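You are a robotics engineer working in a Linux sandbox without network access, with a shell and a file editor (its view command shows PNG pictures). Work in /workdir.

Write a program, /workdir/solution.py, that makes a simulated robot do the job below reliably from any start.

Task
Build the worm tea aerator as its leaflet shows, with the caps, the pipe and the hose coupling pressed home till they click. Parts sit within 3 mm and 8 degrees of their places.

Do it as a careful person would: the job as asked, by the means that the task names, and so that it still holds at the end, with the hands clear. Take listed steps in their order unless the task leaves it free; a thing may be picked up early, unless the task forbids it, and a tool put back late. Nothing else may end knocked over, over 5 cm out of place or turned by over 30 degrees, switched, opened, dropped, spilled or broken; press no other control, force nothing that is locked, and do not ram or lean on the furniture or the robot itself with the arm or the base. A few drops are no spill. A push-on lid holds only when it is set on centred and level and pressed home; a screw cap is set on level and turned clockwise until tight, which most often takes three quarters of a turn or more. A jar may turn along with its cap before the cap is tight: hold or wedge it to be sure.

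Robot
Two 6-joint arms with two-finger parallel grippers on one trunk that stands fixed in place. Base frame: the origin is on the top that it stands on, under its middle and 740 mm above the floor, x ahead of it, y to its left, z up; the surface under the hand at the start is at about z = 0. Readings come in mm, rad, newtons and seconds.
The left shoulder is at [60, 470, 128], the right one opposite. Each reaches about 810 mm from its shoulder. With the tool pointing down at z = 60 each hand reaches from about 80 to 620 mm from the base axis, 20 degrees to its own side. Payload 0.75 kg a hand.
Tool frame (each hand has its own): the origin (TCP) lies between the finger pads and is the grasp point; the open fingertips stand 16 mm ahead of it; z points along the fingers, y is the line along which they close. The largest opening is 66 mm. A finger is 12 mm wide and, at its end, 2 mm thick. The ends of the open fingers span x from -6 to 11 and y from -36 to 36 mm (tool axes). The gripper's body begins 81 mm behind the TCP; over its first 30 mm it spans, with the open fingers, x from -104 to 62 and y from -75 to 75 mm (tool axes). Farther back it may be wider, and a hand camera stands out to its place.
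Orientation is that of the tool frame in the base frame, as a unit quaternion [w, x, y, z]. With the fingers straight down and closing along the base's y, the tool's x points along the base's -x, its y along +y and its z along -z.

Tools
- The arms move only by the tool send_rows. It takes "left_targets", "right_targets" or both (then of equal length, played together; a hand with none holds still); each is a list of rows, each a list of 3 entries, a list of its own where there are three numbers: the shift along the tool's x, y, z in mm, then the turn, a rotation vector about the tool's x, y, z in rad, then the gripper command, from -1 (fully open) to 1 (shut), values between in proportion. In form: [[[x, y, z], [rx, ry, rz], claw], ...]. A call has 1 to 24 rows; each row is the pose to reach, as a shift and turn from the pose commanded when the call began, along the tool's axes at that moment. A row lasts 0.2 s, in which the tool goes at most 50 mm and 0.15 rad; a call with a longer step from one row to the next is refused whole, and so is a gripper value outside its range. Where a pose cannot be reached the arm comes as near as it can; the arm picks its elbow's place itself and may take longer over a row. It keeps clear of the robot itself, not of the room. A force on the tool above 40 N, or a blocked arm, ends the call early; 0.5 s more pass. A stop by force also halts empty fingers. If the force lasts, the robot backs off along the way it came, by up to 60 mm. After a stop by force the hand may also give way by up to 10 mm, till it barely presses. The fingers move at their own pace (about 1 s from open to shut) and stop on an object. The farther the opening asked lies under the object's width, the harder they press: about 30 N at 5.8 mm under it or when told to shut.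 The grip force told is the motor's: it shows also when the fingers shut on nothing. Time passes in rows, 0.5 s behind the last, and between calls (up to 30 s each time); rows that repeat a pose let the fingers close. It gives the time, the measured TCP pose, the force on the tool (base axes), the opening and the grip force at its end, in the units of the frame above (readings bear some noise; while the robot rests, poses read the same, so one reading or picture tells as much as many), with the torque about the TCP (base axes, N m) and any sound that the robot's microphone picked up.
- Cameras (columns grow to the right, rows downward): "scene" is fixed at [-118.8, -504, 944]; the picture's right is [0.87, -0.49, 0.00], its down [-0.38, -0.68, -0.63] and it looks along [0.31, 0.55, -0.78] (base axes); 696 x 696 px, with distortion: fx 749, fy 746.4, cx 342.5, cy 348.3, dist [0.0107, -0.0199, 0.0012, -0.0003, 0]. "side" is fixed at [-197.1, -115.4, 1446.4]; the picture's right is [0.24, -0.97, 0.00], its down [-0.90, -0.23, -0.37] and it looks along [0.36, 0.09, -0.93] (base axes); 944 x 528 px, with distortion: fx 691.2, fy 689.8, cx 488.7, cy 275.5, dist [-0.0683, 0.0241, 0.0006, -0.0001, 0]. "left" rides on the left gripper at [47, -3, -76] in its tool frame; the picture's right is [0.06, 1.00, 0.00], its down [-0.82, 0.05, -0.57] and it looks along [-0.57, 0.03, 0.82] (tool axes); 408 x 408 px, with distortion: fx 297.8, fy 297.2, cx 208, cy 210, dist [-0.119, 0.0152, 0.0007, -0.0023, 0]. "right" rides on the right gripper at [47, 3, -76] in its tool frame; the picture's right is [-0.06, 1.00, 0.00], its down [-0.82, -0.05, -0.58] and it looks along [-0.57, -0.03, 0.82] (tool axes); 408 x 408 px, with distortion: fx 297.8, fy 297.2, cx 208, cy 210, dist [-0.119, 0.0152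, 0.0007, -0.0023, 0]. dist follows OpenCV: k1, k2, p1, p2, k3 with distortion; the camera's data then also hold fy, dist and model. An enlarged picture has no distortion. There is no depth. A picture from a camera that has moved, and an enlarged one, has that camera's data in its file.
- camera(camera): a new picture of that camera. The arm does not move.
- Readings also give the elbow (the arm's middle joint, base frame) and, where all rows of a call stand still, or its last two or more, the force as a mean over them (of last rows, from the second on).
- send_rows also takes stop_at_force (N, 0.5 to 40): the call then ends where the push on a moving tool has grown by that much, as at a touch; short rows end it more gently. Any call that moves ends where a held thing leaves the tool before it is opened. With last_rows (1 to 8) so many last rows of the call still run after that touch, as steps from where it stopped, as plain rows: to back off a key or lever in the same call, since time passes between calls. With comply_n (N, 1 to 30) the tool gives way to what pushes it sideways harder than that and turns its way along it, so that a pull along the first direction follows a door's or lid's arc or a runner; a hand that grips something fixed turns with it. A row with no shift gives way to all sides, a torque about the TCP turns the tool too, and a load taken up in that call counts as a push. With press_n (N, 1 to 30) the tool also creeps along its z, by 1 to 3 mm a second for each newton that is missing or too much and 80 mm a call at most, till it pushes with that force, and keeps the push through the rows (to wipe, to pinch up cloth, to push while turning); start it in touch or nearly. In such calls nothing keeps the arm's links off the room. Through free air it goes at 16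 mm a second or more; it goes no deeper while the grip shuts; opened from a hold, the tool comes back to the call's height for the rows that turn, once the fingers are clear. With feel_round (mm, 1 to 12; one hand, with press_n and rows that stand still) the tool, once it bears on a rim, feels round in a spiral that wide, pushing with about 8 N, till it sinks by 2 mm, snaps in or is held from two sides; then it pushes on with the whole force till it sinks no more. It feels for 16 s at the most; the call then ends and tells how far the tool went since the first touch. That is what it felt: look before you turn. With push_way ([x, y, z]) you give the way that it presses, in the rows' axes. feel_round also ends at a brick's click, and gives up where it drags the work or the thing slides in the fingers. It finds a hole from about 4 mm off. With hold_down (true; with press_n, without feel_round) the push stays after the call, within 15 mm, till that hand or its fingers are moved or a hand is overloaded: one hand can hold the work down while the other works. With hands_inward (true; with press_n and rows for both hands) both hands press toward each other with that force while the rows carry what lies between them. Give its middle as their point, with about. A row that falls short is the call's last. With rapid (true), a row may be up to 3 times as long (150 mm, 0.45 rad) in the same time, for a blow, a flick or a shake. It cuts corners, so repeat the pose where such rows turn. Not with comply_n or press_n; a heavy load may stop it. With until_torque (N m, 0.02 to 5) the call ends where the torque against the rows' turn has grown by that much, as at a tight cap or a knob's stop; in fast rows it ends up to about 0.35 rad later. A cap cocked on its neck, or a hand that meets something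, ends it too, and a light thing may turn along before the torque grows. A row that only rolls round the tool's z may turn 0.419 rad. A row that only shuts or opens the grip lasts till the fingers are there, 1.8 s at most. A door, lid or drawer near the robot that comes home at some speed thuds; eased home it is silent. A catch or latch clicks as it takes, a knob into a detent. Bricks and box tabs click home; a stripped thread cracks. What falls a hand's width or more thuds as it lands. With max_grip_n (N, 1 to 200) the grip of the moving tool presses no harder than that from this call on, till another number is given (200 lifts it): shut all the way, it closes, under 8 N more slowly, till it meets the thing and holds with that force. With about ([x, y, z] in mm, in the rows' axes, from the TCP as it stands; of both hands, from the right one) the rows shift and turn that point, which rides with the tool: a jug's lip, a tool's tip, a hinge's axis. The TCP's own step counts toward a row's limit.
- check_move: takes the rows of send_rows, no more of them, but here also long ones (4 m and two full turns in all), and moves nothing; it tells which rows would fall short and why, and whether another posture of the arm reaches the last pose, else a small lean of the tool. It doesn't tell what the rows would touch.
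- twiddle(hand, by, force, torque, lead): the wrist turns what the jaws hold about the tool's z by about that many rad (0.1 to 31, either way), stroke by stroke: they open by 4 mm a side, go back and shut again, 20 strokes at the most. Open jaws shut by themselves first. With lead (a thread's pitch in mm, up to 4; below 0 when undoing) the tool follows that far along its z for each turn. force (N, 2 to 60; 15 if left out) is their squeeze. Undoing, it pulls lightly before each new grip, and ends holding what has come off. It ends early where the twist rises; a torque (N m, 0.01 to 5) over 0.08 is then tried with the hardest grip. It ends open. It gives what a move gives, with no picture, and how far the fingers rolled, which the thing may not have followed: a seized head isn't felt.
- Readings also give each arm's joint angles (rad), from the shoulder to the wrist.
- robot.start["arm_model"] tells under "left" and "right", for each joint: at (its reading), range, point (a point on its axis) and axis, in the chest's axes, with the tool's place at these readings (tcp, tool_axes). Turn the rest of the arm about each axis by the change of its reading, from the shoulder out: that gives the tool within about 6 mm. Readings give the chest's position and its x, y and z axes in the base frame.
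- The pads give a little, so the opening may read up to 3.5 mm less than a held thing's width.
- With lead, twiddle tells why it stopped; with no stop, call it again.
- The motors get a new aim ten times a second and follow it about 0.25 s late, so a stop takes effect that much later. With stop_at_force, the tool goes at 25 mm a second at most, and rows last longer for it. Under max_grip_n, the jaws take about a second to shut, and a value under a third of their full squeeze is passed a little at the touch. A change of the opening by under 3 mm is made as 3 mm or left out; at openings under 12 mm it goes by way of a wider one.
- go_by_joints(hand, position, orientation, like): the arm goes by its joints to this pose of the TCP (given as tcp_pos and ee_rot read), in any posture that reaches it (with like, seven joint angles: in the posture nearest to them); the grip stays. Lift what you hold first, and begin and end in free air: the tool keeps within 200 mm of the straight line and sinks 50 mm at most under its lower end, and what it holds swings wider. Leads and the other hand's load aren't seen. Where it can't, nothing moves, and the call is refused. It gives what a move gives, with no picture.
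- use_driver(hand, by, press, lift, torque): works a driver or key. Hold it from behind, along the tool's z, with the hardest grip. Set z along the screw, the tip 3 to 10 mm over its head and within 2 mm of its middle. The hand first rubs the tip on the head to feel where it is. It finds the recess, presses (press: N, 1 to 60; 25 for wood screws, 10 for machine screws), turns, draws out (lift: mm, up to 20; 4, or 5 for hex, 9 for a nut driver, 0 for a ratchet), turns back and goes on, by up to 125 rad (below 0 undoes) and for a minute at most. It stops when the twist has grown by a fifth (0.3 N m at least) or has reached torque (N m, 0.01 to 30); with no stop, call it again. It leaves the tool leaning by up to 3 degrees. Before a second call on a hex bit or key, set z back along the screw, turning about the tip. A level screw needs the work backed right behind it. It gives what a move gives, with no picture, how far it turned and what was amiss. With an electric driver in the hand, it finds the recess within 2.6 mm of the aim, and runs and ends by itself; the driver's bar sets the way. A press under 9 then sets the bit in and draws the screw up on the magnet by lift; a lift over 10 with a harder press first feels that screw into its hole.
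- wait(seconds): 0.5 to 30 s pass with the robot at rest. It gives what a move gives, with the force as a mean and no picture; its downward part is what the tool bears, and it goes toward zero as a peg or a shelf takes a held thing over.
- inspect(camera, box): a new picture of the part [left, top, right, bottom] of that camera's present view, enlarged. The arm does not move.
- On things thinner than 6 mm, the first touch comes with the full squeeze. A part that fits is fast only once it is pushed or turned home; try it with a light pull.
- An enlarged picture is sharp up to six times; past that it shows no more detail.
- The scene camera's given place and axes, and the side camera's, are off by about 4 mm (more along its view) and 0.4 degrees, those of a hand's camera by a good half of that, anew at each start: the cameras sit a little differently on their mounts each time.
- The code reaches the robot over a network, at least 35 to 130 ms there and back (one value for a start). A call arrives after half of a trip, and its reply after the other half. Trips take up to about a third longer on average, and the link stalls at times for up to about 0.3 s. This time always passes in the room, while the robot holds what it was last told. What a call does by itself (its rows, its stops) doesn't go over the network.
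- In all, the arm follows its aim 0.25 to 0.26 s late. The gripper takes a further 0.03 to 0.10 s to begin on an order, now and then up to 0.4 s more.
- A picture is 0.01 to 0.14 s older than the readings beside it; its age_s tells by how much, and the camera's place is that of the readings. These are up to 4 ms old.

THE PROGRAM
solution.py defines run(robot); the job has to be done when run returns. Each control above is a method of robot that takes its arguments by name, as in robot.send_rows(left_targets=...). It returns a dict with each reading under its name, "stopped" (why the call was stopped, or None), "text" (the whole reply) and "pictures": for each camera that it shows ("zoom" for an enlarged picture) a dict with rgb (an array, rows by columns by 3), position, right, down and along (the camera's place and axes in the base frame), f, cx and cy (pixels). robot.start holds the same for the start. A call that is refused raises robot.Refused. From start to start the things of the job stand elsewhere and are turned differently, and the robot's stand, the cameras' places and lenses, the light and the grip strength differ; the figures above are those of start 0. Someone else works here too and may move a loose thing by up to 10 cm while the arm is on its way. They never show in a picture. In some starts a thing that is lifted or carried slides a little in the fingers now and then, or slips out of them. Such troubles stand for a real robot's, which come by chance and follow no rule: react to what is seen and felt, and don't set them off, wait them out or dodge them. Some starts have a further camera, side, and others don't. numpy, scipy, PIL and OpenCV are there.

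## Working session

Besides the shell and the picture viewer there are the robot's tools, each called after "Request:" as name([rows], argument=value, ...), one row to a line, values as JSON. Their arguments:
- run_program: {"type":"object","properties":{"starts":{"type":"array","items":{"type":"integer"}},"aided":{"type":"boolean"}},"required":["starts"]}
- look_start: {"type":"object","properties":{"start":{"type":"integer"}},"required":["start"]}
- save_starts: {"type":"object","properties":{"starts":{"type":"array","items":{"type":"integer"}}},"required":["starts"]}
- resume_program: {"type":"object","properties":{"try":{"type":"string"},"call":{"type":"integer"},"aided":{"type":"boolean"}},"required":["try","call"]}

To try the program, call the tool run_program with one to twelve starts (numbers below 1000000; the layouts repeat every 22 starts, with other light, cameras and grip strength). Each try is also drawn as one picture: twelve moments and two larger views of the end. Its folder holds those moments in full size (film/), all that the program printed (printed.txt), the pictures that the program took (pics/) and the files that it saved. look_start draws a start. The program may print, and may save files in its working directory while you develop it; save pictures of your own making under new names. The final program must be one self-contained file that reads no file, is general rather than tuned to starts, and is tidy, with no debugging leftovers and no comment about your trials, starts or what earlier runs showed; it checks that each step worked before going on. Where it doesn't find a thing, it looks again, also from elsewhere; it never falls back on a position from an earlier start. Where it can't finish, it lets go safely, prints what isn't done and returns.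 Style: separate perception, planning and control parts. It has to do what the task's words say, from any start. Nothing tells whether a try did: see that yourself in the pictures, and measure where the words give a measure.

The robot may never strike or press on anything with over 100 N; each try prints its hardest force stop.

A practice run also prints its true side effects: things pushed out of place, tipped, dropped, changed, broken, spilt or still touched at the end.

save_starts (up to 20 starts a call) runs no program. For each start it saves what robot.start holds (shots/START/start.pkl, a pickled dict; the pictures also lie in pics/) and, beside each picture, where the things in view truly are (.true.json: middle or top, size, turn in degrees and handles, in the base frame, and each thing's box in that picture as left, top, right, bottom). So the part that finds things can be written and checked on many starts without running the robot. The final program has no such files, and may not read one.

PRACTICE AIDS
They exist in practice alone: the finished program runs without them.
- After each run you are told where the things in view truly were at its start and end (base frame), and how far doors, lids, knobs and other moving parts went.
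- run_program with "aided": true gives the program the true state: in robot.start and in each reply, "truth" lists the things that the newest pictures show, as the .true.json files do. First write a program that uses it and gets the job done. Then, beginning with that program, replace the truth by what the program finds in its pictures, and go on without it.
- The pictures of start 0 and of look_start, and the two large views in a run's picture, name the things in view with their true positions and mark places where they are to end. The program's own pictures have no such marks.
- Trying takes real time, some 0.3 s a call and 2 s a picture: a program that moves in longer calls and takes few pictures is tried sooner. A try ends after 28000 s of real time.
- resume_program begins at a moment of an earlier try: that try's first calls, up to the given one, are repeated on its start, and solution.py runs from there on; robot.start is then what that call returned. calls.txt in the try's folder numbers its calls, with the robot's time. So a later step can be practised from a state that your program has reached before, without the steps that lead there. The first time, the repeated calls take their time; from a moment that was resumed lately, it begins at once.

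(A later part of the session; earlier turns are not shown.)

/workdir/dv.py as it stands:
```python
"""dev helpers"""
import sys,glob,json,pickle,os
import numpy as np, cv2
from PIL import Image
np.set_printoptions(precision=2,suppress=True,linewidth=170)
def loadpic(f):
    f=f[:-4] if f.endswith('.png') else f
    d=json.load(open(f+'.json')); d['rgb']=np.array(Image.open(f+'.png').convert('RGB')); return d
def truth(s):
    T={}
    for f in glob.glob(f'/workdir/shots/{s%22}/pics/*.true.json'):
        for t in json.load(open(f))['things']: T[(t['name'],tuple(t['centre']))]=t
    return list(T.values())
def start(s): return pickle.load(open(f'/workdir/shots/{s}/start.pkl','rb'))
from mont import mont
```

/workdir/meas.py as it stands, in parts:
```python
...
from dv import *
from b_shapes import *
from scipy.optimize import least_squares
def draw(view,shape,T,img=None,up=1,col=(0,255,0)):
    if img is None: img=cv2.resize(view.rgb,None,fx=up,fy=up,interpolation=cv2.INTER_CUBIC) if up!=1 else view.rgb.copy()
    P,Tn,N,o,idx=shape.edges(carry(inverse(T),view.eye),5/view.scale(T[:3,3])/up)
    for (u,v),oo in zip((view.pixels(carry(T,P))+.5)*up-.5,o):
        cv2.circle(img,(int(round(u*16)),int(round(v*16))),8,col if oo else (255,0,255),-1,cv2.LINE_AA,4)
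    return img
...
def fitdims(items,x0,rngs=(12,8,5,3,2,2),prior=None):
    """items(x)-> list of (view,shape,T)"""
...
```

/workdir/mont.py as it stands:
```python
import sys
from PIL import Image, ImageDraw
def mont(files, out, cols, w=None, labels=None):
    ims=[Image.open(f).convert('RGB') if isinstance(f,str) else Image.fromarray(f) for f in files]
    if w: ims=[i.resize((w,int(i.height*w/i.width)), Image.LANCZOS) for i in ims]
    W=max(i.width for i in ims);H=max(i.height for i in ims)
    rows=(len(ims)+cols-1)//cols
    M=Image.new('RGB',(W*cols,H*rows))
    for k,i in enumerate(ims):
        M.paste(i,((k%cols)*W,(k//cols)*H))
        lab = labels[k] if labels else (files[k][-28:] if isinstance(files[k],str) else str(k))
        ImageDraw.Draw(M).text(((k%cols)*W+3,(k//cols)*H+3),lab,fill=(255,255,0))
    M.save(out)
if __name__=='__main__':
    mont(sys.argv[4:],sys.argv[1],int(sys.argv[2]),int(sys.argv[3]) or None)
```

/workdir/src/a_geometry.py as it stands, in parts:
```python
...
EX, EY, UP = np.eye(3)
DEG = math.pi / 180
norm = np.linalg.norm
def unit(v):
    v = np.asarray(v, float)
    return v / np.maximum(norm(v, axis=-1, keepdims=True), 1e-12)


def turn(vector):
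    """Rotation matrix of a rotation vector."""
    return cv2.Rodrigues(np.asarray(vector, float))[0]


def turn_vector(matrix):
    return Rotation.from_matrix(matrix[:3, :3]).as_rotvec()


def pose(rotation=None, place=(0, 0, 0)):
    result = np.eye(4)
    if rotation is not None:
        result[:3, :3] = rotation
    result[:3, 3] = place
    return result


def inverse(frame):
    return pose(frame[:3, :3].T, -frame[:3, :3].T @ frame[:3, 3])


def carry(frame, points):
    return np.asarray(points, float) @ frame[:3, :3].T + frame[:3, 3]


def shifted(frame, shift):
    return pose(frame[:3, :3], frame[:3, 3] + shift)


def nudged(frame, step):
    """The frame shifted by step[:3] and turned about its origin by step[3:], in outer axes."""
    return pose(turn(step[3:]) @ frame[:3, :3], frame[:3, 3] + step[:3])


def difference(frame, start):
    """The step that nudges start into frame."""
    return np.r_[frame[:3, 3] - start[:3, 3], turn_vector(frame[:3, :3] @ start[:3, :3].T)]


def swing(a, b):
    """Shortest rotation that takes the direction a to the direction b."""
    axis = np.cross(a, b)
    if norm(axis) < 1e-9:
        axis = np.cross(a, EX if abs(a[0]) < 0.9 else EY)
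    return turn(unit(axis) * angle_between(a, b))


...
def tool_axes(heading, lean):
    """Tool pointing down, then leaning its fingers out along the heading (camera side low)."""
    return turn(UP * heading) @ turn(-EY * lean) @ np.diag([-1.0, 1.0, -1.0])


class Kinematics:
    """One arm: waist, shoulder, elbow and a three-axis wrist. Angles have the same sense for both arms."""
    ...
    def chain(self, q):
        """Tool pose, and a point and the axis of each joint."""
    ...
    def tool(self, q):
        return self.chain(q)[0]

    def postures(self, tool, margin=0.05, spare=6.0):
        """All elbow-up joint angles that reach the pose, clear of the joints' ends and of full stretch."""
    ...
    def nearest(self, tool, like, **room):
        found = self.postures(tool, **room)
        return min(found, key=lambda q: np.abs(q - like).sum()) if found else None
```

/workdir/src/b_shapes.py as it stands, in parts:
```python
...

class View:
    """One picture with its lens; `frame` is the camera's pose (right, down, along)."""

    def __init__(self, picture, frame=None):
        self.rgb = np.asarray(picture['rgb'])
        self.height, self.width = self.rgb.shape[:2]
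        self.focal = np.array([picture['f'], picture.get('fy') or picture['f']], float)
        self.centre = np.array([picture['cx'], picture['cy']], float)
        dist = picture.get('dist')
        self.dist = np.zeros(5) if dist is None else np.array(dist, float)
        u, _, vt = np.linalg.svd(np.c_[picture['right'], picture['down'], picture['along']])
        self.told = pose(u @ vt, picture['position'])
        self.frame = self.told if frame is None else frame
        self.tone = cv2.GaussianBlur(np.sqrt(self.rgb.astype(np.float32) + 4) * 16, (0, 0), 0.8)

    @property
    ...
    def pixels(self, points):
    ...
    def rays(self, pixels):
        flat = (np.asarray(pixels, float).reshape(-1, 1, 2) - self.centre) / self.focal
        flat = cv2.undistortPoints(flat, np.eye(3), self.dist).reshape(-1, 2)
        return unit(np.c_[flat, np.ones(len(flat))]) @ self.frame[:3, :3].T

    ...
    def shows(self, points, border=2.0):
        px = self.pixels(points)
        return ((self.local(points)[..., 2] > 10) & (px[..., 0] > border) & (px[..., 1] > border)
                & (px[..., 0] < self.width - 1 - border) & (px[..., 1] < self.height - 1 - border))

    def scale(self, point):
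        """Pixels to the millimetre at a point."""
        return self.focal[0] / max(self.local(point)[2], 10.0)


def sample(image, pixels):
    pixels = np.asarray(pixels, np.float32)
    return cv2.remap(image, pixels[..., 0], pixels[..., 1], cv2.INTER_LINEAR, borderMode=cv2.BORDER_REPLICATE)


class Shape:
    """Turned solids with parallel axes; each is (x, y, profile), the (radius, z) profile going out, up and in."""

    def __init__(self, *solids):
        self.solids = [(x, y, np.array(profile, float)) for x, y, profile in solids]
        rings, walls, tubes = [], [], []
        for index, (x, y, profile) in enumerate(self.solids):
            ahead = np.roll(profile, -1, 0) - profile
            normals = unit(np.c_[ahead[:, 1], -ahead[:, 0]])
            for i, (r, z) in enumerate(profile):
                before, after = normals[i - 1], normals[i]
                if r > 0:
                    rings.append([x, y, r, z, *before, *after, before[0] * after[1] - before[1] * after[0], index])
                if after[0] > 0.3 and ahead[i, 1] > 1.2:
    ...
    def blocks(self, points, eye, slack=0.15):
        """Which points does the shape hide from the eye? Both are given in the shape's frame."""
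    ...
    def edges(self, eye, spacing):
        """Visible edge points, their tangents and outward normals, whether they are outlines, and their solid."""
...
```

View /workdir/tmp/a.png

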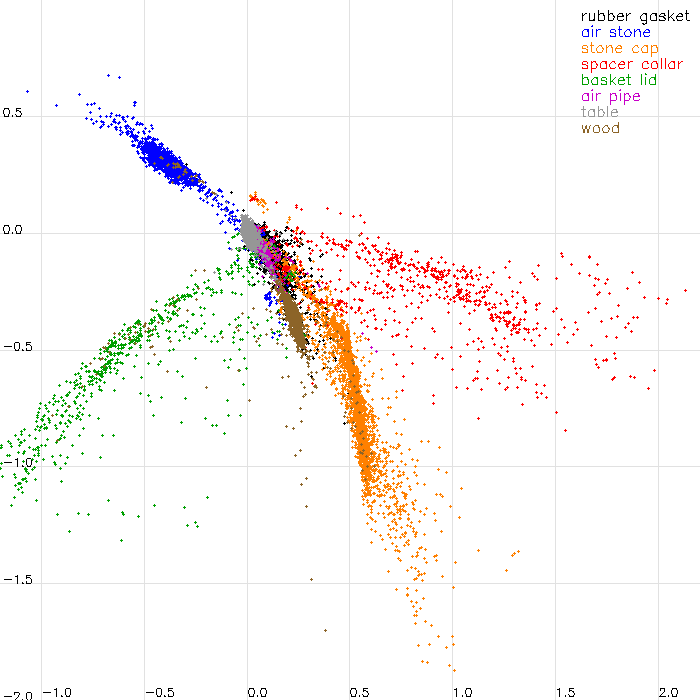

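```bash
cd /workdir; python3 - <<'E'
s=open('src/b_shapes.py').read()
s=s.replace("""        self.tone = cv2.GaussianBlur(np.sqrt(self.rgb.astype(np.float32) + 4) * 16, (0, 0), 0.8)
""","""        self.tone = cv2.GaussianBlur(self.rgb.astype(np.float32), (0, 0), 0.8)
        self.covered = np.zeros((self.height, self.width), np.float32)
        self.paints = {}
""")
s=s.replace("""    def scale(self, point):""","""    def paint(self, name):
        \"\"\"How much each pixel looks like a material, from 0 to 1.\"\"\"
        if name not in self.paints:
            logs = np.log(self.tone + 4)
            warm, cool = logs[..., 0] - logs[..., 1] - 0.05, logs[..., 2] - logs[..., 1] + 0.09
            self.paints[name] = PAINTS[name](warm, cool, self.tone.max(2)).astype(np.float32)
        return self.paints[name]

    def scale(self, point):""")
s=s.replace("""class View:""","""def ramp(value, zero, one):
    return np.clip((value - zero) / (one - zero), 0, 1)


# Materials by log(red / green), log(blue / green) and brightness.
PAINTS = {
    'blue': lambda a, b, v: ramp(b - a, 0.2, 0.45) * ramp(a, 0, -0.15),
    'green': lambda a, b, v: ramp(a, -0.1, -0.3) * ramp(b, 0, -0.12),
    'orange': lambda a, b, v: ramp(a + 0.05 * b, 0.29, 0.40) * ramp(b + 0.55 * a, 0.02, -0.1),
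    'red': lambda a, b, v: ramp(a, 0.3, 0.55) * ramp(b + 0.55 * a, -0.05, 0.1),
    'brass': lambda a, b, v: ramp(b + 1.2 * a, -0.2, -0.45) * ramp(a, -0.02, 0.08) * ramp(a + 0.1 * b, 0.42, 0.32),
    'black': lambda a, b, v: ramp(v, 95, 65) * ramp(np.hypot(a - 0.08, b + 0.05), 0.45, 0.25),
    'grey': lambda a, b, v: ramp(np.hypot(a - 0.05, b + 0.03), 0.4, 0.22),
}


class View:""")
s=s.replace('''    """Turned solids with parallel axes; each is (x, y, profile), the (radius, z) profile going out, up and in."""

    def __init__(self, *solids):
        self.solids = [(x, y, np.array(profile, float)) for x, y, profile in solids]
''','''    """Turned solids with parallel axes: (x, y, paint, profile), the (radius, z) profile going out, up and in."""

    def __init__(self, *solids):
        self.solids = [(x, y, np.array(profile, float)) for x, y, _, profile in solids]
        self.paints = [solid[2] for solid in solids]
''')
open('src/b_shapes.py','w').write(s)
E
cat > src/c_fit.py <<'E'
from b_shapes import *  # DEV


class Edges:
    """A shape's edges in a view, each matched to the best colour step across it within `span` pixels."""

    def __init__(self, view, shape, frame, span, others=(), spacing=4.0):
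        eye = carry(inverse(frame), view.eye)
        points, tangents, normals, outline, solid = shape.edges(eye, spacing / view.scale(frame[:3, 3]))
        world = carry(frame, points)
        px = view.pixels(world)
        keep = view.shows(world, 3)
        if keep.any():
            keep &= sample(view.covered, px[None])[0] < 0.5
        for other, place in others:
            back = inverse(place)
            keep &= ~other.blocks(carry(back, world), carry(back, view.eye), slack=-0.6)
        self.view, self.count = view, int(keep.sum())
        self.points, self.outline, self.solid, px = points[keep], outline[keep], solid[keep], px[keep]
        if not self.count:
            return
        world = world[keep]
        along = unit(view.pixels(world + 0.1 * tangents[keep] @ frame[:3, :3].T) - px)
        across = np.c_[along[:, 1], -along[:, 0]]
        outward = view.pixels(world + 0.1 * normals[keep] @ frame[:3, :3].T) - px
        self.across = across * np.where((across * outward).sum(1) < 0, -1, 1)[:, None]
        step = max(0.5, span / 12)
        gap = math.ceil(2.5 / step)
        offsets = np.arange(-math.ceil(span / step) - gap, math.ceil(span / step) + gap + 1) * step
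        line = px[:, None] + self.across[:, None] * offsets[:, None]
        tone = sum(sample(view.tone, line + along[:, None] * k) for k in (-1.5, 0, 1.5)) / 3
        half = math.ceil(1 / step)
        change = norm(np.roll(tone, -half, 1) - np.roll(tone, half, 1), axis=2)[:, gap:-gap]
        contrast = change / (tone.mean(2)[:, gap:-gap] + 40)
        merit = contrast / (contrast + 0.08)
        self.bare = np.zeros(self.count, bool)
        for name in set(shape.paints):
            rows = np.array([paint == name for paint in shape.paints])[self.solid]
            if rows.any():
                paint = sample(view.paint(name), line[rows])
                inside, outside = paint[:, :-2 * gap], paint[:, 2 * gap:]
                fits = np.where(self.outline[rows, None], (0.1 + 0.9 * inside) * (1 - 0.4 * outside),
                                0.1 + 0.5 * np.maximum(inside, outside))
                merit[rows] *= fits if name != 'grey' else 0.15 + 0.6 * inside
        merit *= sample(view.covered, line)[:, gap:-gap] < 0.5
        offsets = offsets[gap:-gap]
        peak = (change[:, 1:-1] >= change[:, :-2]) & (change[:, 1:-1] > change[:, 2:])
        best = np.argmax(peak * merit[:, 1:-1] * np.exp(-(offsets[1:-1] / span) ** 2), 1) + 1
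        row = np.arange(self.count)
        a, b, c = change[row, best - 1], change[row, best], change[row, best + 1]
        self.offset = offsets[best] + step * np.clip(0.5 * (a - c) / np.minimum(a - 2 * b + c, -1e-6), -1, 1)
        self.merit = merit[row, best] * peak[row, best - 1]
        self.found = px + self.across * self.offset[:, None]

    def equations(self, frame, tolerance):
        """Weighted normal equations for a nudge of the frame."""
        view = self.view
        world = carry(frame, self.points)
        miss = ((self.found - view.pixels(world)) * self.across).sum(1)
        local = view.local(world)
        pull = self.across * view.focal / local[:, 2:]
        pull = np.c_[pull, -(pull * local[:, :2]).sum(1) / local[:, 2]] @ view.frame[:3, :3].T
        slopes = np.c_[pull, np.cross(world - frame[:3, 3], pull)]
        weight = self.merit ** 2 / (1 + (miss / tolerance) ** 2) ** 2
        return slopes.T @ (slopes * weight[:, None]), slopes.T @ (miss * weight)

    def support(self, tolerance=1.2):
        return np.minimum(self.merit / 0.35, 1) * np.exp(-(self.offset / tolerance) ** 2)


class Fit:
    """A shape's pose, fitted to its edges in one or more views."""

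    def __init__(self, views, shape, frame, spans=(10, 6, 4, 2.5, 2), belief=None, others=()):
        """`belief` is what is known beforehand: a pose and the 6 x 6 weight of a nudge from it."""
        centre, firmness = belief or (frame, np.diag([1 / 30 ** 2] * 3 + [1 / 0.5 ** 2] * 3))
        self.weight = np.zeros((6, 6))
        for span in spans:
            matches = [Edges(view, shape, frame, span, others) for view in views]
            for tolerance in (span, span / 1.6, span / 2.5):
                parts = [m.equations(frame, tolerance) for m in matches if m.count]
                trust = 4 / span ** 2
                self.weight = trust * sum((p[0] for p in parts), np.zeros((6, 6)))
                pull = trust * sum((p[1] for p in parts), np.zeros(6)) + firmness @ difference(centre, frame)
                frame = nudged(frame, np.linalg.solve(self.weight + firmness, pull))
        self.frame = frame
        self.matches = [m for m in (Edges(view, shape, frame, 2.5, others) for view in views) if m.count]
        self.count = sum(m.count for m in self.matches)
        self.support = sum(m.support().sum() for m in self.matches)
        self.score = self.support / (self.count + 3)
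E
cat > src/d_parts.py <<'E'
from c_fit import *  # DEV
def base_shape(R=97,H=19,rp=5,pr=70.7,ph=68,sr=16,sh=18,hr=8.4,ch=3,cr=1.5):
    posts=[(pr*np.cos(a),pr*np.sin(a),'brass',[(0,H),(rp,H),(rp,H+ph-ch),(rp-cr,H+ph),(0,H+ph)]) for a in np.arange(4)*np.pi/2]
    return Shape((0,0,'grey',[(0,2),(R,2),(R,H-3),(R-3,H),(0,H)]),(0,0,'grey',[(hr,H),(sr,H),(sr,H+sh),(hr,H+sh)]),*posts)
E
sed -i 's/from b_shapes import/from d_parts import/' meas.py
python3 - <<'E'
from meas import *
v=View(loadpic('runs/002_start0/pics/006_zoom'))
def items(x): return [(v,base_shape(*x[3:]),pose(turn(UP*x[2]/70),[x[0],x[1],0]))]
x,e=fitdims(items,[320,56,165,97,19,5,70.7,68,16,18,8.4,3,1.5],prior=1);print(x,e)
im=draw(*items(x)[0])
L=pickle.load(open('runs/004_start44/log.pkl','rb'))['log']
ims=[im]
for l in L[0:30:6]:
    v=View(l['pic']); ims.append(draw(v,base_shape(*x[3:]),pose(turn(UP*x[2]/70),[x[0],x[1],0])))
mont(ims,'tmp/a.png',3,450)
E
```

```text
[318.65  54.95 165.17  95.85  22.87   4.94  70.66  66.52  15.89  18.13   8.34   2.74   1.5 ] 0.1065627442566444
```

View /workdir/tmp/a.png

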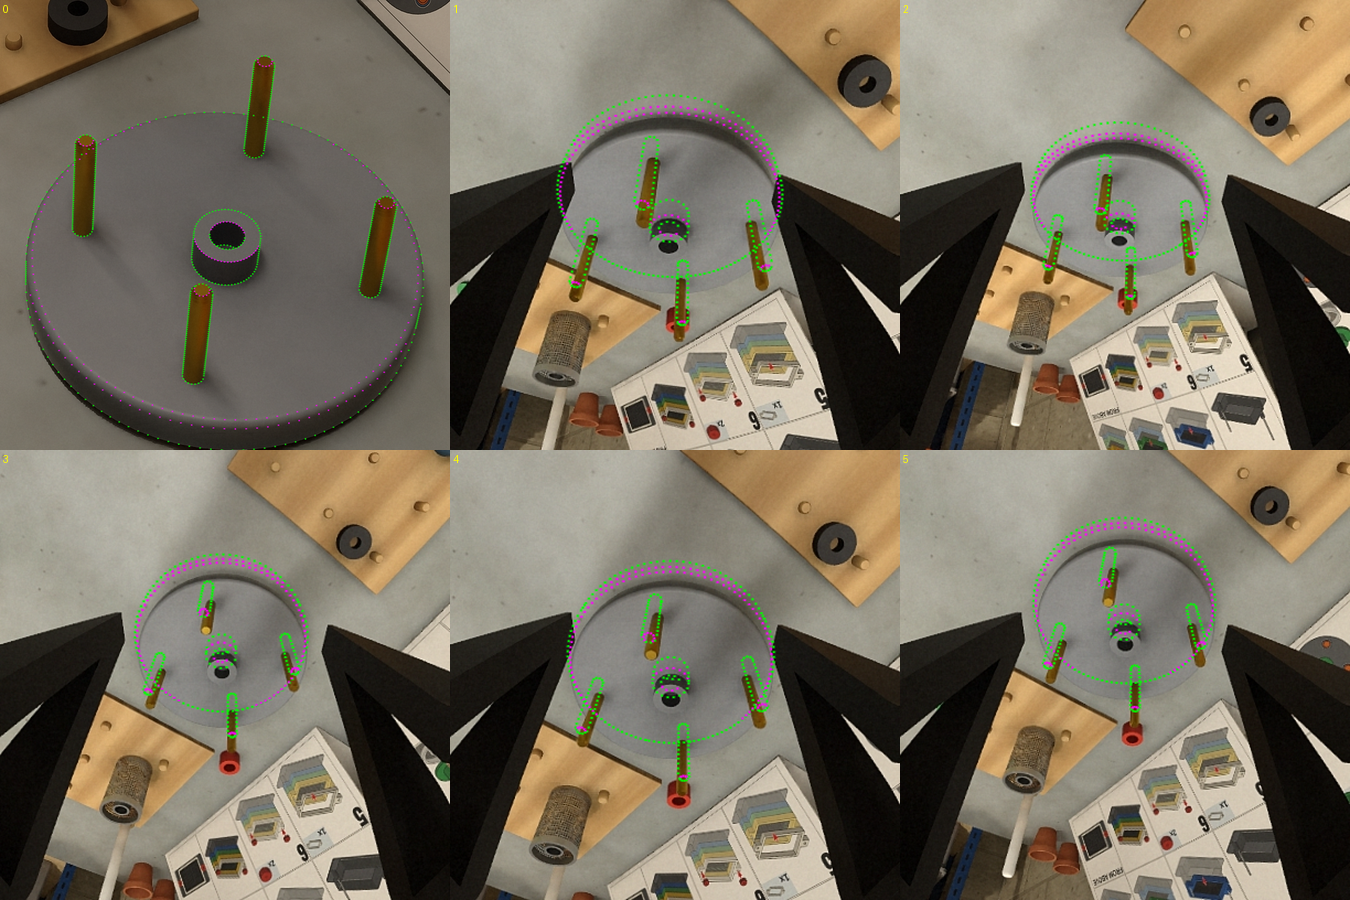

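```bash
cd /workdir; cat >> src/c_fit.py <<'E'


def silhouette(view, shape, frame, solids=None):
    """Mask of the pixels that the shape's solids cover, holes included."""
    mask = np.zeros((view.height, view.width), np.uint8)
    angle = np.linspace(0, 2 * math.pi, 24, endpoint=False)
    circle = np.c_[np.cos(angle), np.sin(angle), np.zeros(24)]
    for index, (x, y, profile) in enumerate(shape.solids):
        if solids is None or index in solids:
            rings = carry(frame, np.array([x, y, 0]) + circle * profile[:, None, :1] + UP * profile[:, None, 1:])
            if view.local(rings)[..., 2].min() > 5:
                px = (view.pixels(rings) * 8).round().astype(np.int32)
                for i in range(len(px)):
                    cv2.fillConvexPoly(mask, cv2.convexHull(np.r_[px[i - 1], px[i]]), 1, cv2.LINE_8, 3)
    return mask


def slide(view, shape, frame, reach):
    """Shift the shape across the picture, by up to `reach` pixels, to where its colours match best."""
    total = np.zeros((2 * reach + 1, 2 * reach + 1), np.float32)
    whole = silhouette(view, shape, frame, [i for i, paint in enumerate(shape.paints) if paint != 'grey'])
    for name in set(shape.paints) - {'grey'}:
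        mask = silhouette(view, shape, frame, [i for i, paint in enumerate(shape.paints) if paint == name])
        rim = cv2.dilate(mask, np.ones((9, 9), np.uint8)) > whole
        if mask.any():
            template = (mask - 0.6 * rim * mask.sum() / max(rim.sum(), 1)).astype(np.float32)
            paint = view.paint(name) * (1 - view.covered)
            total += cv2.matchTemplate(np.pad(paint, reach), template, cv2.TM_CCORR)
    offsets = np.arange(-reach, reach + 1) / reach
    total *= np.exp(-0.3 * (offsets[:, None] ** 2 + offsets ** 2))
    if total.max() <= 0:
        return frame
    row, column = np.unravel_index(np.argmax(total), total.shape)
    middle = view.pixels(frame[:3, 3]) if view.shows(frame[:3, 3]) else np.array([view.width, view.height]) / 2
    before, after = view.rays([middle, middle + [column - reach, row - reach]])
    rotation = swing(before, after)
    return pose(rotation, view.eye - rotation @ view.eye) @ frame
E
cat > cal1.py <<'E'
from meas import *
import time
BASE=base_shape(R=96,H=22,rp=5,pr=70.7,ph=67,sr=16,sh=18,hr=8.35,ch=2.75,cr=1.5)
BASE=Shape(*[(x,y,p,pr) for (x,y,pr),p in zip(BASE.solids,BASE.paints)][1:])
B0=pose(turn(UP*165.17/70),[318.65,55,0])
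def darkfingers(v):
    m=(v.tone.max(2)<55).astype(np.uint8); n,lab=cv2.connectedComponents(m)
    ids=set(lab[-3,:60])|set(lab[-3,-60:])|set(lab[230:,2])|set(lab[230:,-3]); ids-={0}
    v.covered=cv2.dilate(np.isin(lab,list(ids)).astype(np.uint8),np.ones((7,7),np.uint8)).astype(np.float32)
if __name__=='__main__':
  out={}
  for s in (0,22,44):
    D=pickle.load(open(f'runs/004_start{s}/log.pkl','rb')); ims=[]
    for i,l in enumerate(D['log']):
        t=time.time()
        v=View(l['pic']); darkfingers(v)
        F=Fit([v],BASE,slide(v,BASE,B0,45),spans=(10,8,6,4,2.5,2,2))
        l['cam']=B0@inverse(F.frame)@v.frame; l['told']=v.frame; l['score']=F.score; l['W']=F.weight; l['F']=F.frame
        d=difference(l['cam'],v.frame)
        if s==0: print(s,l['h'],i,'%.2f'%F.score,d[:3],np.degrees(v.frame[:3,:3].T@d[3:]),l['q'],'%.2f'%(time.time()-t))
        if i%7==0: ims.append(draw(v,BASE,F.frame))
    out[s]=D
  pickle.dump(out,open('tmp/cal.pkl','wb'))
  mont(ims,'tmp/a.png',3,408)
E
python3 cal1.py
```

```text
0 left 0 0.69 [-2.71  1.37  4.56] [ 3.14  0.11 -1.66] [-1.01 -0.14  1.94 -0.    1.11 -0.  ] 0.05
0 left 1 0.74 [ 1.46 -1.56  8.38] [2.92 1.7  0.25] [-1.17  0.2   1.11 -0.1   1.92 -0.85] 0.05
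0 left 2 0.76 [-2.29 -1.33  3.02] [ 1.72 -1.51 -2.29] [-0.85 -0.04  1.47 -0.03  1.52  0.89] 0.05
0 left 3 0.72 [-1.65 -0.84  6.19] [ 3.35  0.06 -1.32] [-1.01 -0.09  1.67  0.    1.41  0.  ] 0.05
0 left 4 0.72 [-1.99  0.51  7.27] [ 3.03  1.17 -0.42] [-1.19 -0.04  1.52  0.04  1.59 -0.58] 0.05
0 left 5 0.76 [-2.88 -0.44  3.84] [ 1.52 -1.3  -2.12] [-0.84  0.2   1.34 -0.    1.6   0.9 ] 0.05
0 left 6 0.69 [-4.5   0.75  6.53] [ 3.18  0.38 -1.3 ] [-1.01 -0.39  2.04 -0.    1.21 -0.  ] 0.04
0 left 7 0.75 [-2.68  0.35  2.76] [ 0.47 -1.44 -2.21] [-0.75  0.31  1.14 -0.16  1.66  1.35] 0.05
0 left 8 0.72 [-1.86 -1.76  5.4 ] [ 3.04 -0.07 -1.32] [-0.94  0.3   1.29 -0.07  1.63  0.13] 0.04
0 left 9 0.76 [-0.3  -2.39  7.94] [ 3.4  -0.12 -1.  ] [-1.01  0.1   1.18 -0.    1.84  0.  ] 0.05
0 left 10 0.75 [-0.08 -0.15  6.82] [ 3.1   1.48 -0.34] [-1.11  0.27  1.23 -0.01  1.66 -0.77] 0.04
0 left 11 0.77 [-1.96 -1.75  5.79] [ 3.24  0.06 -1.13] [-1.    0.28  1.26  0.    1.6   0.08] 0.05
0 left 12 0.76 [ 0.24 -1.89  7.99] [ 3.48 -0.19 -1.29] [-1.01 -0.02  1.44  0.    1.7   0.  ] 0.05
0 left 13 0.72 [-1.29  1.38  5.14] [ 2.63  0.79 -0.34] [-1.    0.52  0.9  -0.08  1.84 -0.57] 0.05
0 left 14 0.69 [-3.33  1.02  4.55] [ 0.58 -1.41 -2.36] [-0.49 -0.07  1.67 -0.22  1.49  1.18] 0.05
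0 left 15 0.75 [-0.76 -0.8   5.9 ] [ 3.28 -0.11 -1.43] [-1.01  0.18  1.44  0.    1.55  0.  ] 0.05
0 left 16 0.76 [-2.91 -0.76  5.4 ] [ 1.86 -1.19 -1.86] [-0.91  0.26  1.14  0.08  1.84  0.73] 0.04
0 left 17 0.67 [-6.41  0.41  2.41] [ 2.76  2.03 -0.86] [-1.05 -0.73  2.45 -0.06  0.71 -0.46] 0.04
0 left 18 0.72 [-1.27 -0.52  6.  ] [ 3.21 -0.04 -1.27] [-1.01  0.03  1.61 -0.    1.49 -0.  ] 0.04
0 left 19 0.72 [-1.08  0.64  4.12] [2.03 2.08 0.39] [-1.07  0.43  1.05 -0.03  1.68 -1.22] 0.05
0 left 20 0.76 [-2.42  0.89  2.38] [ 0.89 -1.41 -2.52] [-0.7   0.02  1.67 -0.2   1.3   1.1 ] 0.05
0 left 21 0.70 [-2.95  0.78  4.16] [ 3.12  0.22 -1.51] [-1.01 -0.12  1.81 -0.    1.2   0.  ] 0.05
0 left 22 0.76 [-3.32  0.64  2.32] [ 1.45 -1.08 -2.3 ] [-0.75  0.03  1.7  -0.22  1.24  0.9 ] 0.05
0 left 23 0.73 [-3.36  0.52  4.42] [ 2.56 -0.24 -1.63] [-0.72 -0.07  1.74 -0.33  1.33  0.27] 0.05
0 left 24 0.74 [ 0.01 -0.75  6.99] [ 3.47 -0.17 -1.41] [-1.01 -0.07  1.53  0.    1.54 -0.  ] 0.04
0 left 25 0.76 [-2.29 -0.75  4.74] [ 3.09  0.13 -1.26] [-1.    0.23  1.45 -0.    1.45  0.04] 0.05
0 right 26 0.89 [-7.18  1.2  -3.3 ] [-0.51 -1.59 -0.84] [ 1.11  0.43  0.82  0.    1.81 -0.  ] 0.04
0 right 27 0.85 [-6.13 -0.23 -3.13] [-0.64 -1.08 -1.33] [ 1.11  0.07  1.35 -0.    1.44  0.01] 0.05
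0 right 28 0.89 [-7.96  0.57 -1.99] [ 1.19 -1.57 -1.19] [ 0.98  0.36  0.94 -0.07  1.73 -0.92] 0.05
0 right 29 0.85 [-7.1  0.  -3.2] [-0.63 -1.43 -1.2 ] [ 1.11  0.21  1.18  0.    1.64 -0.  ] 0.04
0 right 30 0.84 [-6.41  0.03 -3.2 ] [-0.96 -1.13 -0.97] [ 1.19  0.13  1.24 -0.04  1.61  0.23] 0.04
0 right 31 0.83 [-6.8  -0.21 -3.35] [-1.56 -0.05 -0.44] [ 1.3   0.22  1.18 -0.12  1.49  0.86] 0.05
0 right 32 0.86 [-6.6   0.88 -3.07] [-0.51 -1.55 -0.91] [ 1.11  0.27  1.05 -0.    1.8  -0.  ] 0.05
0 right 33 0.89 [-8.15  0.88 -3.06] [ 1.5  -1.48 -1.25] [ 0.81  0.32  1.04  0.24  1.62 -0.96] 0.05
0 right 34 0.88 [-7.46  1.11 -3.2 ] [-0.04 -1.77 -1.05] [ 1.05  0.37  0.92  0.02  1.79 -0.24] 0.04
0 right 35 0.88 [-7.04  1.82 -2.93] [-0.43 -1.76 -0.58] [ 1.11  0.43  0.74  0.    1.99 -0.  ] 0.04
0 right 36 0.88 [-8.18  0.58 -4.07] [-0.23 -1.81 -1.1 ] [ 1.06  0.41  0.86  0.02  1.78 -0.24] 0.04
0 right 37 0.89 [-8.05  2.09 -5.39] [-1.02 -1.75 -0.91] [0.9  0.31 0.98 0.32 1.74 0.31] 0.04
0 right 38 0.85 [-6.99  0.84 -3.34] [-0.48 -1.56 -0.97] [1.11 0.3  1.01 0.   1.77 0.  ] 0.04
0 right 39 0.87 [-7.04  0.31 -2.93] [ 0.24 -1.66 -1.46] [ 0.98  0.15  1.27  0.05  1.61 -0.4 ] 0.04
```

```bash
cd /workdir; cat > cal2.py <<'E'
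from cal1 import *
out=pickle.load(open('tmp/cal.pkl','rb'))
def torque(K,q):
    T,P,A=K.chain(q)
    # rough masses (kg) at: upper arm, forearm, lower forearm, wrist, gripper
    cs=[(P[1]+.7*(P[2]-P[1]),.8,2),(P[2]+.4*(P[3]-P[2]),.8,3),(P[2]+.85*(P[3]-P[2]),.32,4),(carry(T,[0,0,-155]),.4,5),(carry(T,[-22,0,-100]),.6,6)]
    return np.array([sum(A[j]@np.cross(c-P[j],[0,0,-9.81*m/1000]) for c,m,n in cs if n>j) for j in range(6)])
for s,D in out.items():
    st=D['start']; Ks={h:Kinematics(st['arm_model'][h],np.array([0,0,128.])) for h in('left','right')}
    L=[l for l in D['log'] if l['score']>.55]
    M={}
    for l in L:
        h=l['h']; r=l['r2']; w,x,y,z=r[h+'_ee_rot']; l['T']=pose(Rotation.from_quat([x,y,z,w]).as_matrix(),r[h+'_tcp_pos'])
        M.setdefault(h,[]).append(difference(inverse(l['T'])@l['told'],np.eye(4)))
    print({h:(np.mean(m,0).round(4).tolist(),np.std(m,0).round(4).tolist()) for h,m in M.items()} if s==0 else '')
    M={h:nudged(np.eye(4),np.mean(m,0)) for h,m in M.items()}
    for l in L:
        l['qr']=Ks[l['h']].nearest(l['told']@inverse(M[l['h']]),l['q'],margin=0,spare=0); l['tau']=torque(Ks[l['h']],l['qr'])
    for name,sig in (('offsets',[1]*6+[0]*12),('+flex',[1]*12+[0]*6),('+lash',[1]*6+[0]*6+[1]*6),('both',[1]*18)):
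        S=np.r_[np.array(sig)*np.r_[[.05]*6,[.01,.01,.01,.03,.03,.03],[.02]*6]+1e-9,[1.5]*3,[.003]*3]
        S=np.r_[S,S,4,4,3,.001,.001,.02]
        def pred(x,l):
            x=x*S; p=x[:24] if l['h']=='left' else x[24:48]
            q=l['qr']+p[:6]+p[6:12]*l['tau']+p[12:18]*np.tanh(l['tau']/.03)
            C=Ks[l['h']].tool(q)@nudged(M[l['h']],p[18:24])
            return l['told']@inverse(C)@nudged(B0,x[48:])
        def res(x):
            o=[]
            for l in L:
                W=np.linalg.inv(np.linalg.inv(l['W']/4)+np.diag([.2**2]*3+[.001**2]*3))
                o.append(np.linalg.cholesky(W).T@difference(pred(x,l),l['F']))
            return np.r_[np.concatenate(o),x]
        r=least_squares(res,np.zeros(54),loss='soft_l1',f_scale=2,max_nfev=8); x=r.x*S
        e=np.array([difference(pred(r.x,l),l['F']) for l in L])
        print(s,name,len(L),'cost %.0f'%r.cost,'rms',np.sqrt((e**2).mean(0))*np.r_[1,1,1,57,57,57],'base',x[48:51])
        if name in('both','+flex'):
          for p in (x[:24],x[24:48]): print('    off',np.degrees(p[:6]),'flex',np.degrees(p[6:12]),'lash',np.degrees(p[12:18]),'mnt',p[18:21],np.degrees(p[21:]))
    if s==0:
        for l in L[:14]: print(np.degrees(l['qr']-l['q']),l['tau'],l['T'][:3,3]-l['cmd'][:3,3],np.array(l['r']['left_tcp_pos'])-l['T'][:3,3])
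E
python3 cal2.py
```

```text
{'left': ([46.9141, -2.8744, -76.2314, -0.4906, -0.4612, 1.4593], [0.206, 0.1388, 0.1408, 0.0007, 0.001, 0.0008]), 'right': ([47.7667, 3.2437, -76.5906, -0.4692, -0.4985, 1.5736], [0.1966, 0.2547, 0.1446, 0.0009, 0.0008, 0.0007])}
0 offsets 40 cost 155 rms [1.46 1.28 2.29 0.67 0.76 0.18] base [ 0.61  0.72 -0.1 ]
0 +flex 40 cost 101 rms [1.25 1.35 1.33 0.75 0.74 0.16] base [ 0.66  0.36 -0.16]
    off [ 0.14  0.05  0.09 -0.82  1.72 -0.92] flex [-0.   -0.03  0.03  0.16  0.23 -0.01] lash [-0. -0.  0.  0.  0. -0.] mnt [ 0.27  0.04 -0.06] [ 0.    0.02 -0.  ]
    off [ 0.76 -0.03  0.07 -1.44 -0.29  0.34] flex [-0.    0.04  0.01  0.45 -0.08  0.01] lash [-0.  0.  0.  0.  0. -0.] mnt [ 0.15  0.12 -0.01] [-0.    0.01 -0.  ]
0 +lash 40 cost 97 rms [1.12 1.12 1.43 0.67 0.63 0.15] base [ 0.37  0.78 -0.13]
0 both 40 cost 119 rms [1.08 1.26 1.22 0.81 0.84 0.18] base [ 0.38  0.09 -0.13]
    off [ 0.11 -0.1   0.19 -0.88  1.58 -0.97] flex [ 0.   -0.03  0.04  0.01  0.12 -0.01] lash [-0.   -0.02  0.03  0.15  0.1  -0.05] mnt [ 0.11  0.07 -0.03] [-0.    0.01 -0.  ]
    off [ 0.52 -0.03  0.04 -1.1  -0.11  0.19] flex [ 0.    0.03  0.    0.17 -0.05  0.  ] lash [ 0.   -0.    0.01  0.13 -0.02  0.01] mnt [ 0.05  0.07 -0.  ] [-0.  0. -0.]
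[-0.02  0.33  0.08  0.28  0.04 -0.25] [ 0.    5.38  4.85 -0.    0.29  0.  ] [ 0.14  0.73 -2.41] [-0.4  0.3  0.6]
[ 0.07  0.38  0.61  0.28 -0.04 -0.06] [ 0.    7.69  4.55 -0.02  0.01  0.  ] [ 1.22  0.71 -5.77] [-0.1  0.2 -0.4]
[-0.11  1.38  0.09 -0.09  0.04 -0.18] [0.   6.33 4.86 0.12 0.2  0.01] [ 0.84 -2.89 -9.51] [ 0.  -0.1  0.1]
[ 0.14  1.3   0.08 -0.08  0.26  0.05] [ 0.    5.95  4.9   0.    0.22 -0.  ] [ 0.93 -0.76 -8.93] [ 0.5 -0.5  0.1]
[ 0.17  0.24  0.86 -0.02 -0.26  0.49] [ 0.    6.08  4.82 -0.1   0.15  0.  ] [ 0.45  1.62 -6.14] [-0.2  0.1 -0.2]
[-0.25  0.2   0.97  0.49 -0.19 -0.51] [ 0.    7.85  4.75  0.1   0.07 -0.  ] [-1.92  1.5  -6.48] [-0.2  0.2 -0.1]
[ 0.05  0.93  0.07  0.19  0.19 -0.09] [ 0.    3.55  4.99 -0.    0.32  0.  ] [ 0.93  0.48 -5.37] [-0.1 -0.4  0.6]
[-0.18  0.31  0.88  0.48 -0.35 -0.24] [ 0.    8.61  4.7   0.24  0.04 -0.  ] [-0.69  1.14 -7.45] [-0.6  0.3  0. ]
[ 0.04  0.82  0.39  0.08 -0.15  0.24] [ 0.    8.67  4.73  0.07  0.05 -0.01] [ 0.12  0.21 -8.19] [ 0.1 -0.3  0.4]
[ 0.09  1.47  0.58  0.01 -0.08  0.15] [0.   7.16 4.65 0.   0.13 0.  ] [  2.02  -2.72 -12.83] [ 0.  -0.4 -0.7]
[ 0.12  0.48 -0.07  0.09  0.5   0.25] [ 0.    8.39  4.74 -0.08  0.07  0.  ] [ 0.69  1.29 -3.32] [0.  0.2 0.7]
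[-0.15  0.4   0.1   0.01  0.13 -0.28] [ 0.    8.54  4.8   0.01  0.12 -0.  ] [-1.45 -0.46 -3.63] [-0.1  0.   0.5]
[-0.01  1.27  0.11  0.08 -0.02  0.17] [ 0.    6.38  4.77 -0.    0.13  0.  ] [ 1.66 -2.51 -8.27] [ 0.9 -1.2  0.2]
[-0.13  0.17  1.19  0.17 -0.58  0.34] [ 0.    9.92  4.65 -0.01  0.01  0.  ] [-0.76  0.52 -7.34] [-0.2  0.4 -0.2]

22 offsets 40 cost 198 rms [0.95 1.41 1.14 0.42 0.6  0.22] base [-0.31  1.   -0.02]
22 +flex 40 cost 26 rms [0.45 0.3  0.45 0.16 0.24 0.05] base [3.37 6.98 0.4 ]
    off [ 0.78  0.3   0.04 -0.68  2.47 -0.34] flex [-0.    0.01 -0.05  0.27  0.26 -0.93] lash [ 0. -0.  0. -0.  0.  0.] mnt [-1.68  2.97  0.69] [ 0.06  0.13 -0.03]
    off [ 1.18  0.71 -0.69 -2.02 -1.04  0.57] flex [ 0.   -0.02  0.09 -0.1   0.02  0.11] lash [-0.  0. -0. -0. -0.  0.] mnt [-1.35  4.23 -0.03] [-0.18  0.01 -0.03]
22 +lash 40 cost 100 rms [0.75 0.82 0.65 0.29 0.32 0.14] base [0.11 2.27 0.17]
22 both 40 cost 24 rms [0.41 0.3  0.45 0.16 0.24 0.06] base [2.94 5.93 0.31]
    off [ 0.68  0.38  0.07 -0.7   2.43 -0.44] flex [-0.    0.   -0.08  0.24  0.32 -0.21] lash [-0.    0.06  0.01  0.01  0.01 -0.21] mnt [-1.76  2.78  0.59] [ 0.04  0.11 -0.02]
    off [ 1.15  0.35 -0.39 -2.   -0.89  0.56] flex [ 0.   -0.    0.09 -0.05 -0.03 -0.01] lash [-0.    0.06 -0.06  0.01 -0.15  0.04] mnt [-1.16  4.38  0.07] [-0.17  0.01 -0.03]

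44 offsets 40 cost 228 rms [1.75 1.63 1.78 0.7  0.59 0.14] base [ 0.29 -0.22 -0.1 ]
44 +flex 40 cost 220 rms [1.71 1.6  2.41 0.59 0.63 0.14] base [ 0.34 -0.44 -0.15]
    off [ 0.16  0.23  0.12 -0.78  1.61 -0.96] flex [-0.   -0.01  0.04  0.45  0.27 -0.01] lash [ 0.  0.  0.  0.  0. -0.] mnt [ 0.6   0.2  -0.04] [-0.01  0.04 -0.01]
    off [ 0.53  0.04  0.   -1.45 -0.23  0.23] flex [-0.    0.05 -0.    0.14 -0.07  0.01] lash [0. 0. 0. 0. 0. 0.] mnt [-0.05  0.07 -0.01] [-0. -0.  0.]
44 +lash 40 cost 165 rms [1.12 1.26 1.36 0.65 0.61 0.15] base [-0.12 -0.03 -0.11]
44 both 40 cost 212 rms [1.27 1.41 1.41 0.76 0.82 0.18] base [ 0.09 -0.28 -0.12]
    off [ 0.22 -0.09  0.32 -0.94  1.51 -0.95] flex [ 0.   -0.03  0.06  0.02  0.11 -0.01] lash [-0.   -0.01  0.05  0.32  0.1  -0.07] mnt [ 0.21  0.17 -0.01] [-0.01  0.01 -0.01]
    off [ 0.19  0.08 -0.03 -0.96 -0.17  0.05] flex [ 0.    0.05 -0.01  0.06 -0.04  0.  ] lash [-0.    0.01 -0.01  0.02 -0.03  0.03] mnt [-0.03  0.03 -0.  ] [-0. -0. -0.]
```

```bash
cd /workdir; python3 - <<'E'
s=open('cal2.py').read()
s=s.replace("r=least_squares(res,np.zeros(54),loss='soft_l1',f_scale=2,max_nfev=8); x=r.x*S","""z=np.zeros(54)
        for it in range(3):
            f=res(z); J=np.array([(res(z+e*1e-3)-f)/1e-3 for e in np.eye(54)]).T
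            z=z-np.linalg.lstsq(J,f,rcond=None)[0]
        class r: x=z; cost=(res(z)**2).sum()/2
        x=z*S""")
s=s[:s.index("    if s==0:\n        for l in L[:14]")]
s=s.replace("    print({h:(np","    0 and print({h:(np").replace("('both','+flex')","('both','offsets')")
open('cal2.py','w').write(s)
E
python3 cal2.py
```

```text
0 offsets 40 cost 24 rms [0.53 0.43 0.67 0.22 0.28 0.07] base [ 3.45  6.46 -1.29]
    off [ 0.77  0.43 -0.04 -0.76  2.29 -0.73] flex [-0. -0.  0.  0.  0. -0.] lash [ 0.  0. -0. -0.  0. -0.] mnt [ 1.57  0.87 -3.9 ] [ 0.12  0.17 -0.01]
    off [ 1.25  0.5   0.25 -2.02 -1.36  0.49] flex [ 0. -0.  0.  0. -0.  0.] lash [-0.  0.  0.  0. -0.  0.] mnt [ 0.12  0.13 -0.39] [0.03 0.08 0.  ]
0 +flex 40 cost 20 rms [0.45 0.38 0.64 0.22 0.27 0.07] base [ 3.33  5.5  -2.74]
0 +lash 40 cost 24 rms [0.52 0.42 0.67 0.22 0.28 0.08] base [ 3.21  6.09 -1.2 ]
0 both 40 cost 19 rms [0.45 0.39 0.64 0.23 0.27 0.09] base [ 3.25  5.3  -2.8 ]
    off [ 0.7   0.38 -0.2  -0.8   2.36 -0.75] flex [-0.    0.01 -0.01  0.75  0.9  -0.12] lash [ 0.    0.06 -0.03 -0.01 -0.01 -0.22] mnt [ 1.22  0.76 -1.67] [ 0.1   0.09 -0.01]
    off [ 1.21  0.18  0.13 -2.   -1.14  0.53] flex [ 0.    0.02  0.06  0.33 -0.05 -0.02] lash [ 0.    0.03  0.02  0.01 -0.17  0.05] mnt [0.12 0.23 0.65] [ 0.04  0.06 -0.  ]
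22 offsets 40 cost 28 rms [0.42 0.29 0.4  0.16 0.24 0.05] base [3.33 6.37 1.08]
    off [ 0.7   0.43 -0.29 -0.65  2.47 -0.51] flex [ 0. -0.  0. -0.  0. -0.] lash [-0.  0. -0.  0.  0. -0.] mnt [-1.68  2.89 -0.06] [ 0.1   0.17 -0.03]
    off [ 1.27  0.38 -0.01 -2.09 -1.14  0.56] flex [-0. -0.  0.  0.  0.  0.] lash [ 0.  0.  0.  0. -0.  0.] mnt [-1.22  3.4  -0.48] [-0.21  0.02 -0.04]
22 +flex 40 cost 27 rms [0.4  0.27 0.41 0.14 0.24 0.05] base [3.74 5.79 0.43]
22 +lash 40 cost 26 rms [0.4  0.29 0.41 0.16 0.24 0.08] base [3.08 5.99 1.1 ]
22 both 40 cost 25 rms [0.38 0.28 0.41 0.14 0.24 0.08] base [3.53 5.37 0.41]
    off [ 0.68  0.58 -0.05 -0.68  2.45 -0.53] flex [-0.   -0.01 -0.08  0.09  0.35 -0.32] lash [ 0.    0.09 -0.01  0.02  0.02 -0.29] mnt [-1.8   2.71  0.52] [ 0.06  0.1  -0.03]
    off [ 1.21  0.32 -0.41 -2.09 -0.84  0.52] flex [-0.    0.    0.09  0.13 -0.07  0.03] lash [ 0.    0.05 -0.07  0.01 -0.14  0.09] mnt [-1.08  3.34  0.06] [-0.21  0.   -0.04]
44 offsets 40 cost 27 rms [0.38 0.38 0.49 0.16 0.23 0.04] base [2.46 6.14 0.66]
    off [ 0.64  0.28 -0.06 -0.72  2.32 -0.6 ] flex [-0. -0.  0.  0.  0. -0.] lash [ 0.  0. -0.  0.  0. -0.] mnt [ 3.05  1.81 -3.88] [-0.02  0.37 -0.02]
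    off [ 1.27  0.54  0.   -2.12 -1.    0.84] flex [-0.  0. -0.  0. -0.  0.] lash [-0.  0.  0. -0. -0.  0.] mnt [-1.71 -0.03  0.42] [ 0.09 -0.03  0.  ]
44 +flex 40 cost 22 rms [0.33 0.33 0.49 0.16 0.23 0.05] base [ 2.28  5.74 -1.41]
44 +lash 40 cost 26 rms [0.38 0.38 0.49 0.16 0.24 0.06] base [2.12 5.72 0.72]
44 both 40 cost 21 rms [0.33 0.33 0.48 0.16 0.23 0.07] base [ 2.15  5.3  -1.35]
    off [ 0.6   0.27  0.72 -0.78  2.33 -0.62] flex [ 0.    0.   -0.22  0.8   0.97 -0.12] lash [-0.    0.04  0.12  0.01  0.04 -0.26] mnt [ 2.76  1.6  -1.34] [-0.07  0.24 -0.02]
    off [ 1.27  0.14 -0.   -2.11 -1.02  0.87] flex [-0.    0.04  0.09  0.03 -0.39  0.01] lash [ 0.    0.02 -0.   -0.01 -0.15  0.16] mnt [-1.43 -0.03  0.54] [ 0.09 -0.03  0.  ]
```

```bash
cd /workdir
cat > solution.py <<'E'
import sys; sys.path.insert(0,'/workdir/src')
import pickle
from b_shapes import *
def quat(R):
    q=Rotation.from_matrix(R[:3,:3]).as_quat(); return [float(a) for a in (q[3],q[0],q[1],q[2])]
def run(robot):
    s=robot.start; rng=np.random.default_rng(1); log=[]; pics=[]
    Ks={h:Kinematics(s['arm_model'][h],np.array([0,0,128.])) for h in('left','right')}
    cmd={}
    def go(h,T):
        cmd[h]=T
        return robot.go_by_joints(hand=h,position=T[:3,3].tolist(),orientation=quat(T))
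    def rows(h,Ts,g=-1,**k):
        R=[]
        for T in Ts:
            D=inverse(cmd[h])@T; R.append([D[:3,3].tolist(),turn_vector(D).tolist(),g])
        cmd[h]=Ts[-1]
        return robot.send_rows(**{h+'_targets':R},**k)
    robot.send_rows(right_targets=[[[0,0,-40*i],[0,0,0],-1] for i in (1,2,3)])
    h='left'; K=Ks[h]
    for T0 in (pose(tool_axes(-1.0,.55),[340,20,170]),pose(tool_axes(-.2,.3),[300,420,130])):
        r=go(h,T0); q0=K.postures(T0)[0]; log.append(('go',q0,r))
        for w in (.5,1,3): log.append(('wait',q0,robot.wait(seconds=w)))
        q=q0.copy()
        for i in range(40):
            q=q0+.7*(q-q0)+rng.normal(0,1,6)*np.array([.4,.8,.7,.7,.7,.7])*DEG
            log.append(('rows',q,rows(h,[K.tool(q)]*(1 if i<20 else 3))))
            if i%4==0: log.append(('wait',q,robot.wait(seconds=1)))
    go(h,pose(tool_axes(-.9,.3),[300,250,300]))
    for hh,T in (('left',pose(tool_axes(-1.57,-.3),[190,190,130])),('right',pose(tool_axes(1.57,-.3),[150,-160,170]))):
        if hh=='right': go(hh,pose(tool_axes(1.57,-.3),[170,-160,300]))
        go(hh,T)
        for g in (-1,-.3,.3,1):
            r=rows(hh,[T]*2,g); r=robot.wait(seconds=.5)
            pics.append((hh,r,robot.camera(camera=hh)['pictures'][hh]))
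            if g in(-1,1): pics.append((hh,r,robot.inspect(camera=hh,box=[80,80,330,330])['pictures']['zoom']))
        rows(hh,[T]*2,-1)
        go(hh,shifted(T,[20,0,170]))
    go('right',pose(tool_axes(1.3,1.0),[250,-130,300]))
    for T in (pose(tool_axes(0,0),[300,150,240]),pose(tool_axes(-1.57,0),[300,200,240]),pose(tool_axes(-.8,1.2),[330,150,300])):
        r=go('left',T); r=robot.wait(seconds=.5)
        pics.append(('g',r,robot.camera(camera='right')['pictures']['right']))
        c=View(s['pictures']['scene']).pixels(carry(T,[0,0,-90]))
        pics.append(('g',r,robot.inspect(camera='scene',box=[max(0,int(c[0]-110)),max(0,int(c[1]-110)),int(c[0]+110),int(c[1]+110)])['pictures']['zoom']))
    pickle.dump(dict(log=log,start=s,pics=pics),open('log.pkl','wb'))
E
```

```text
(no output)
```

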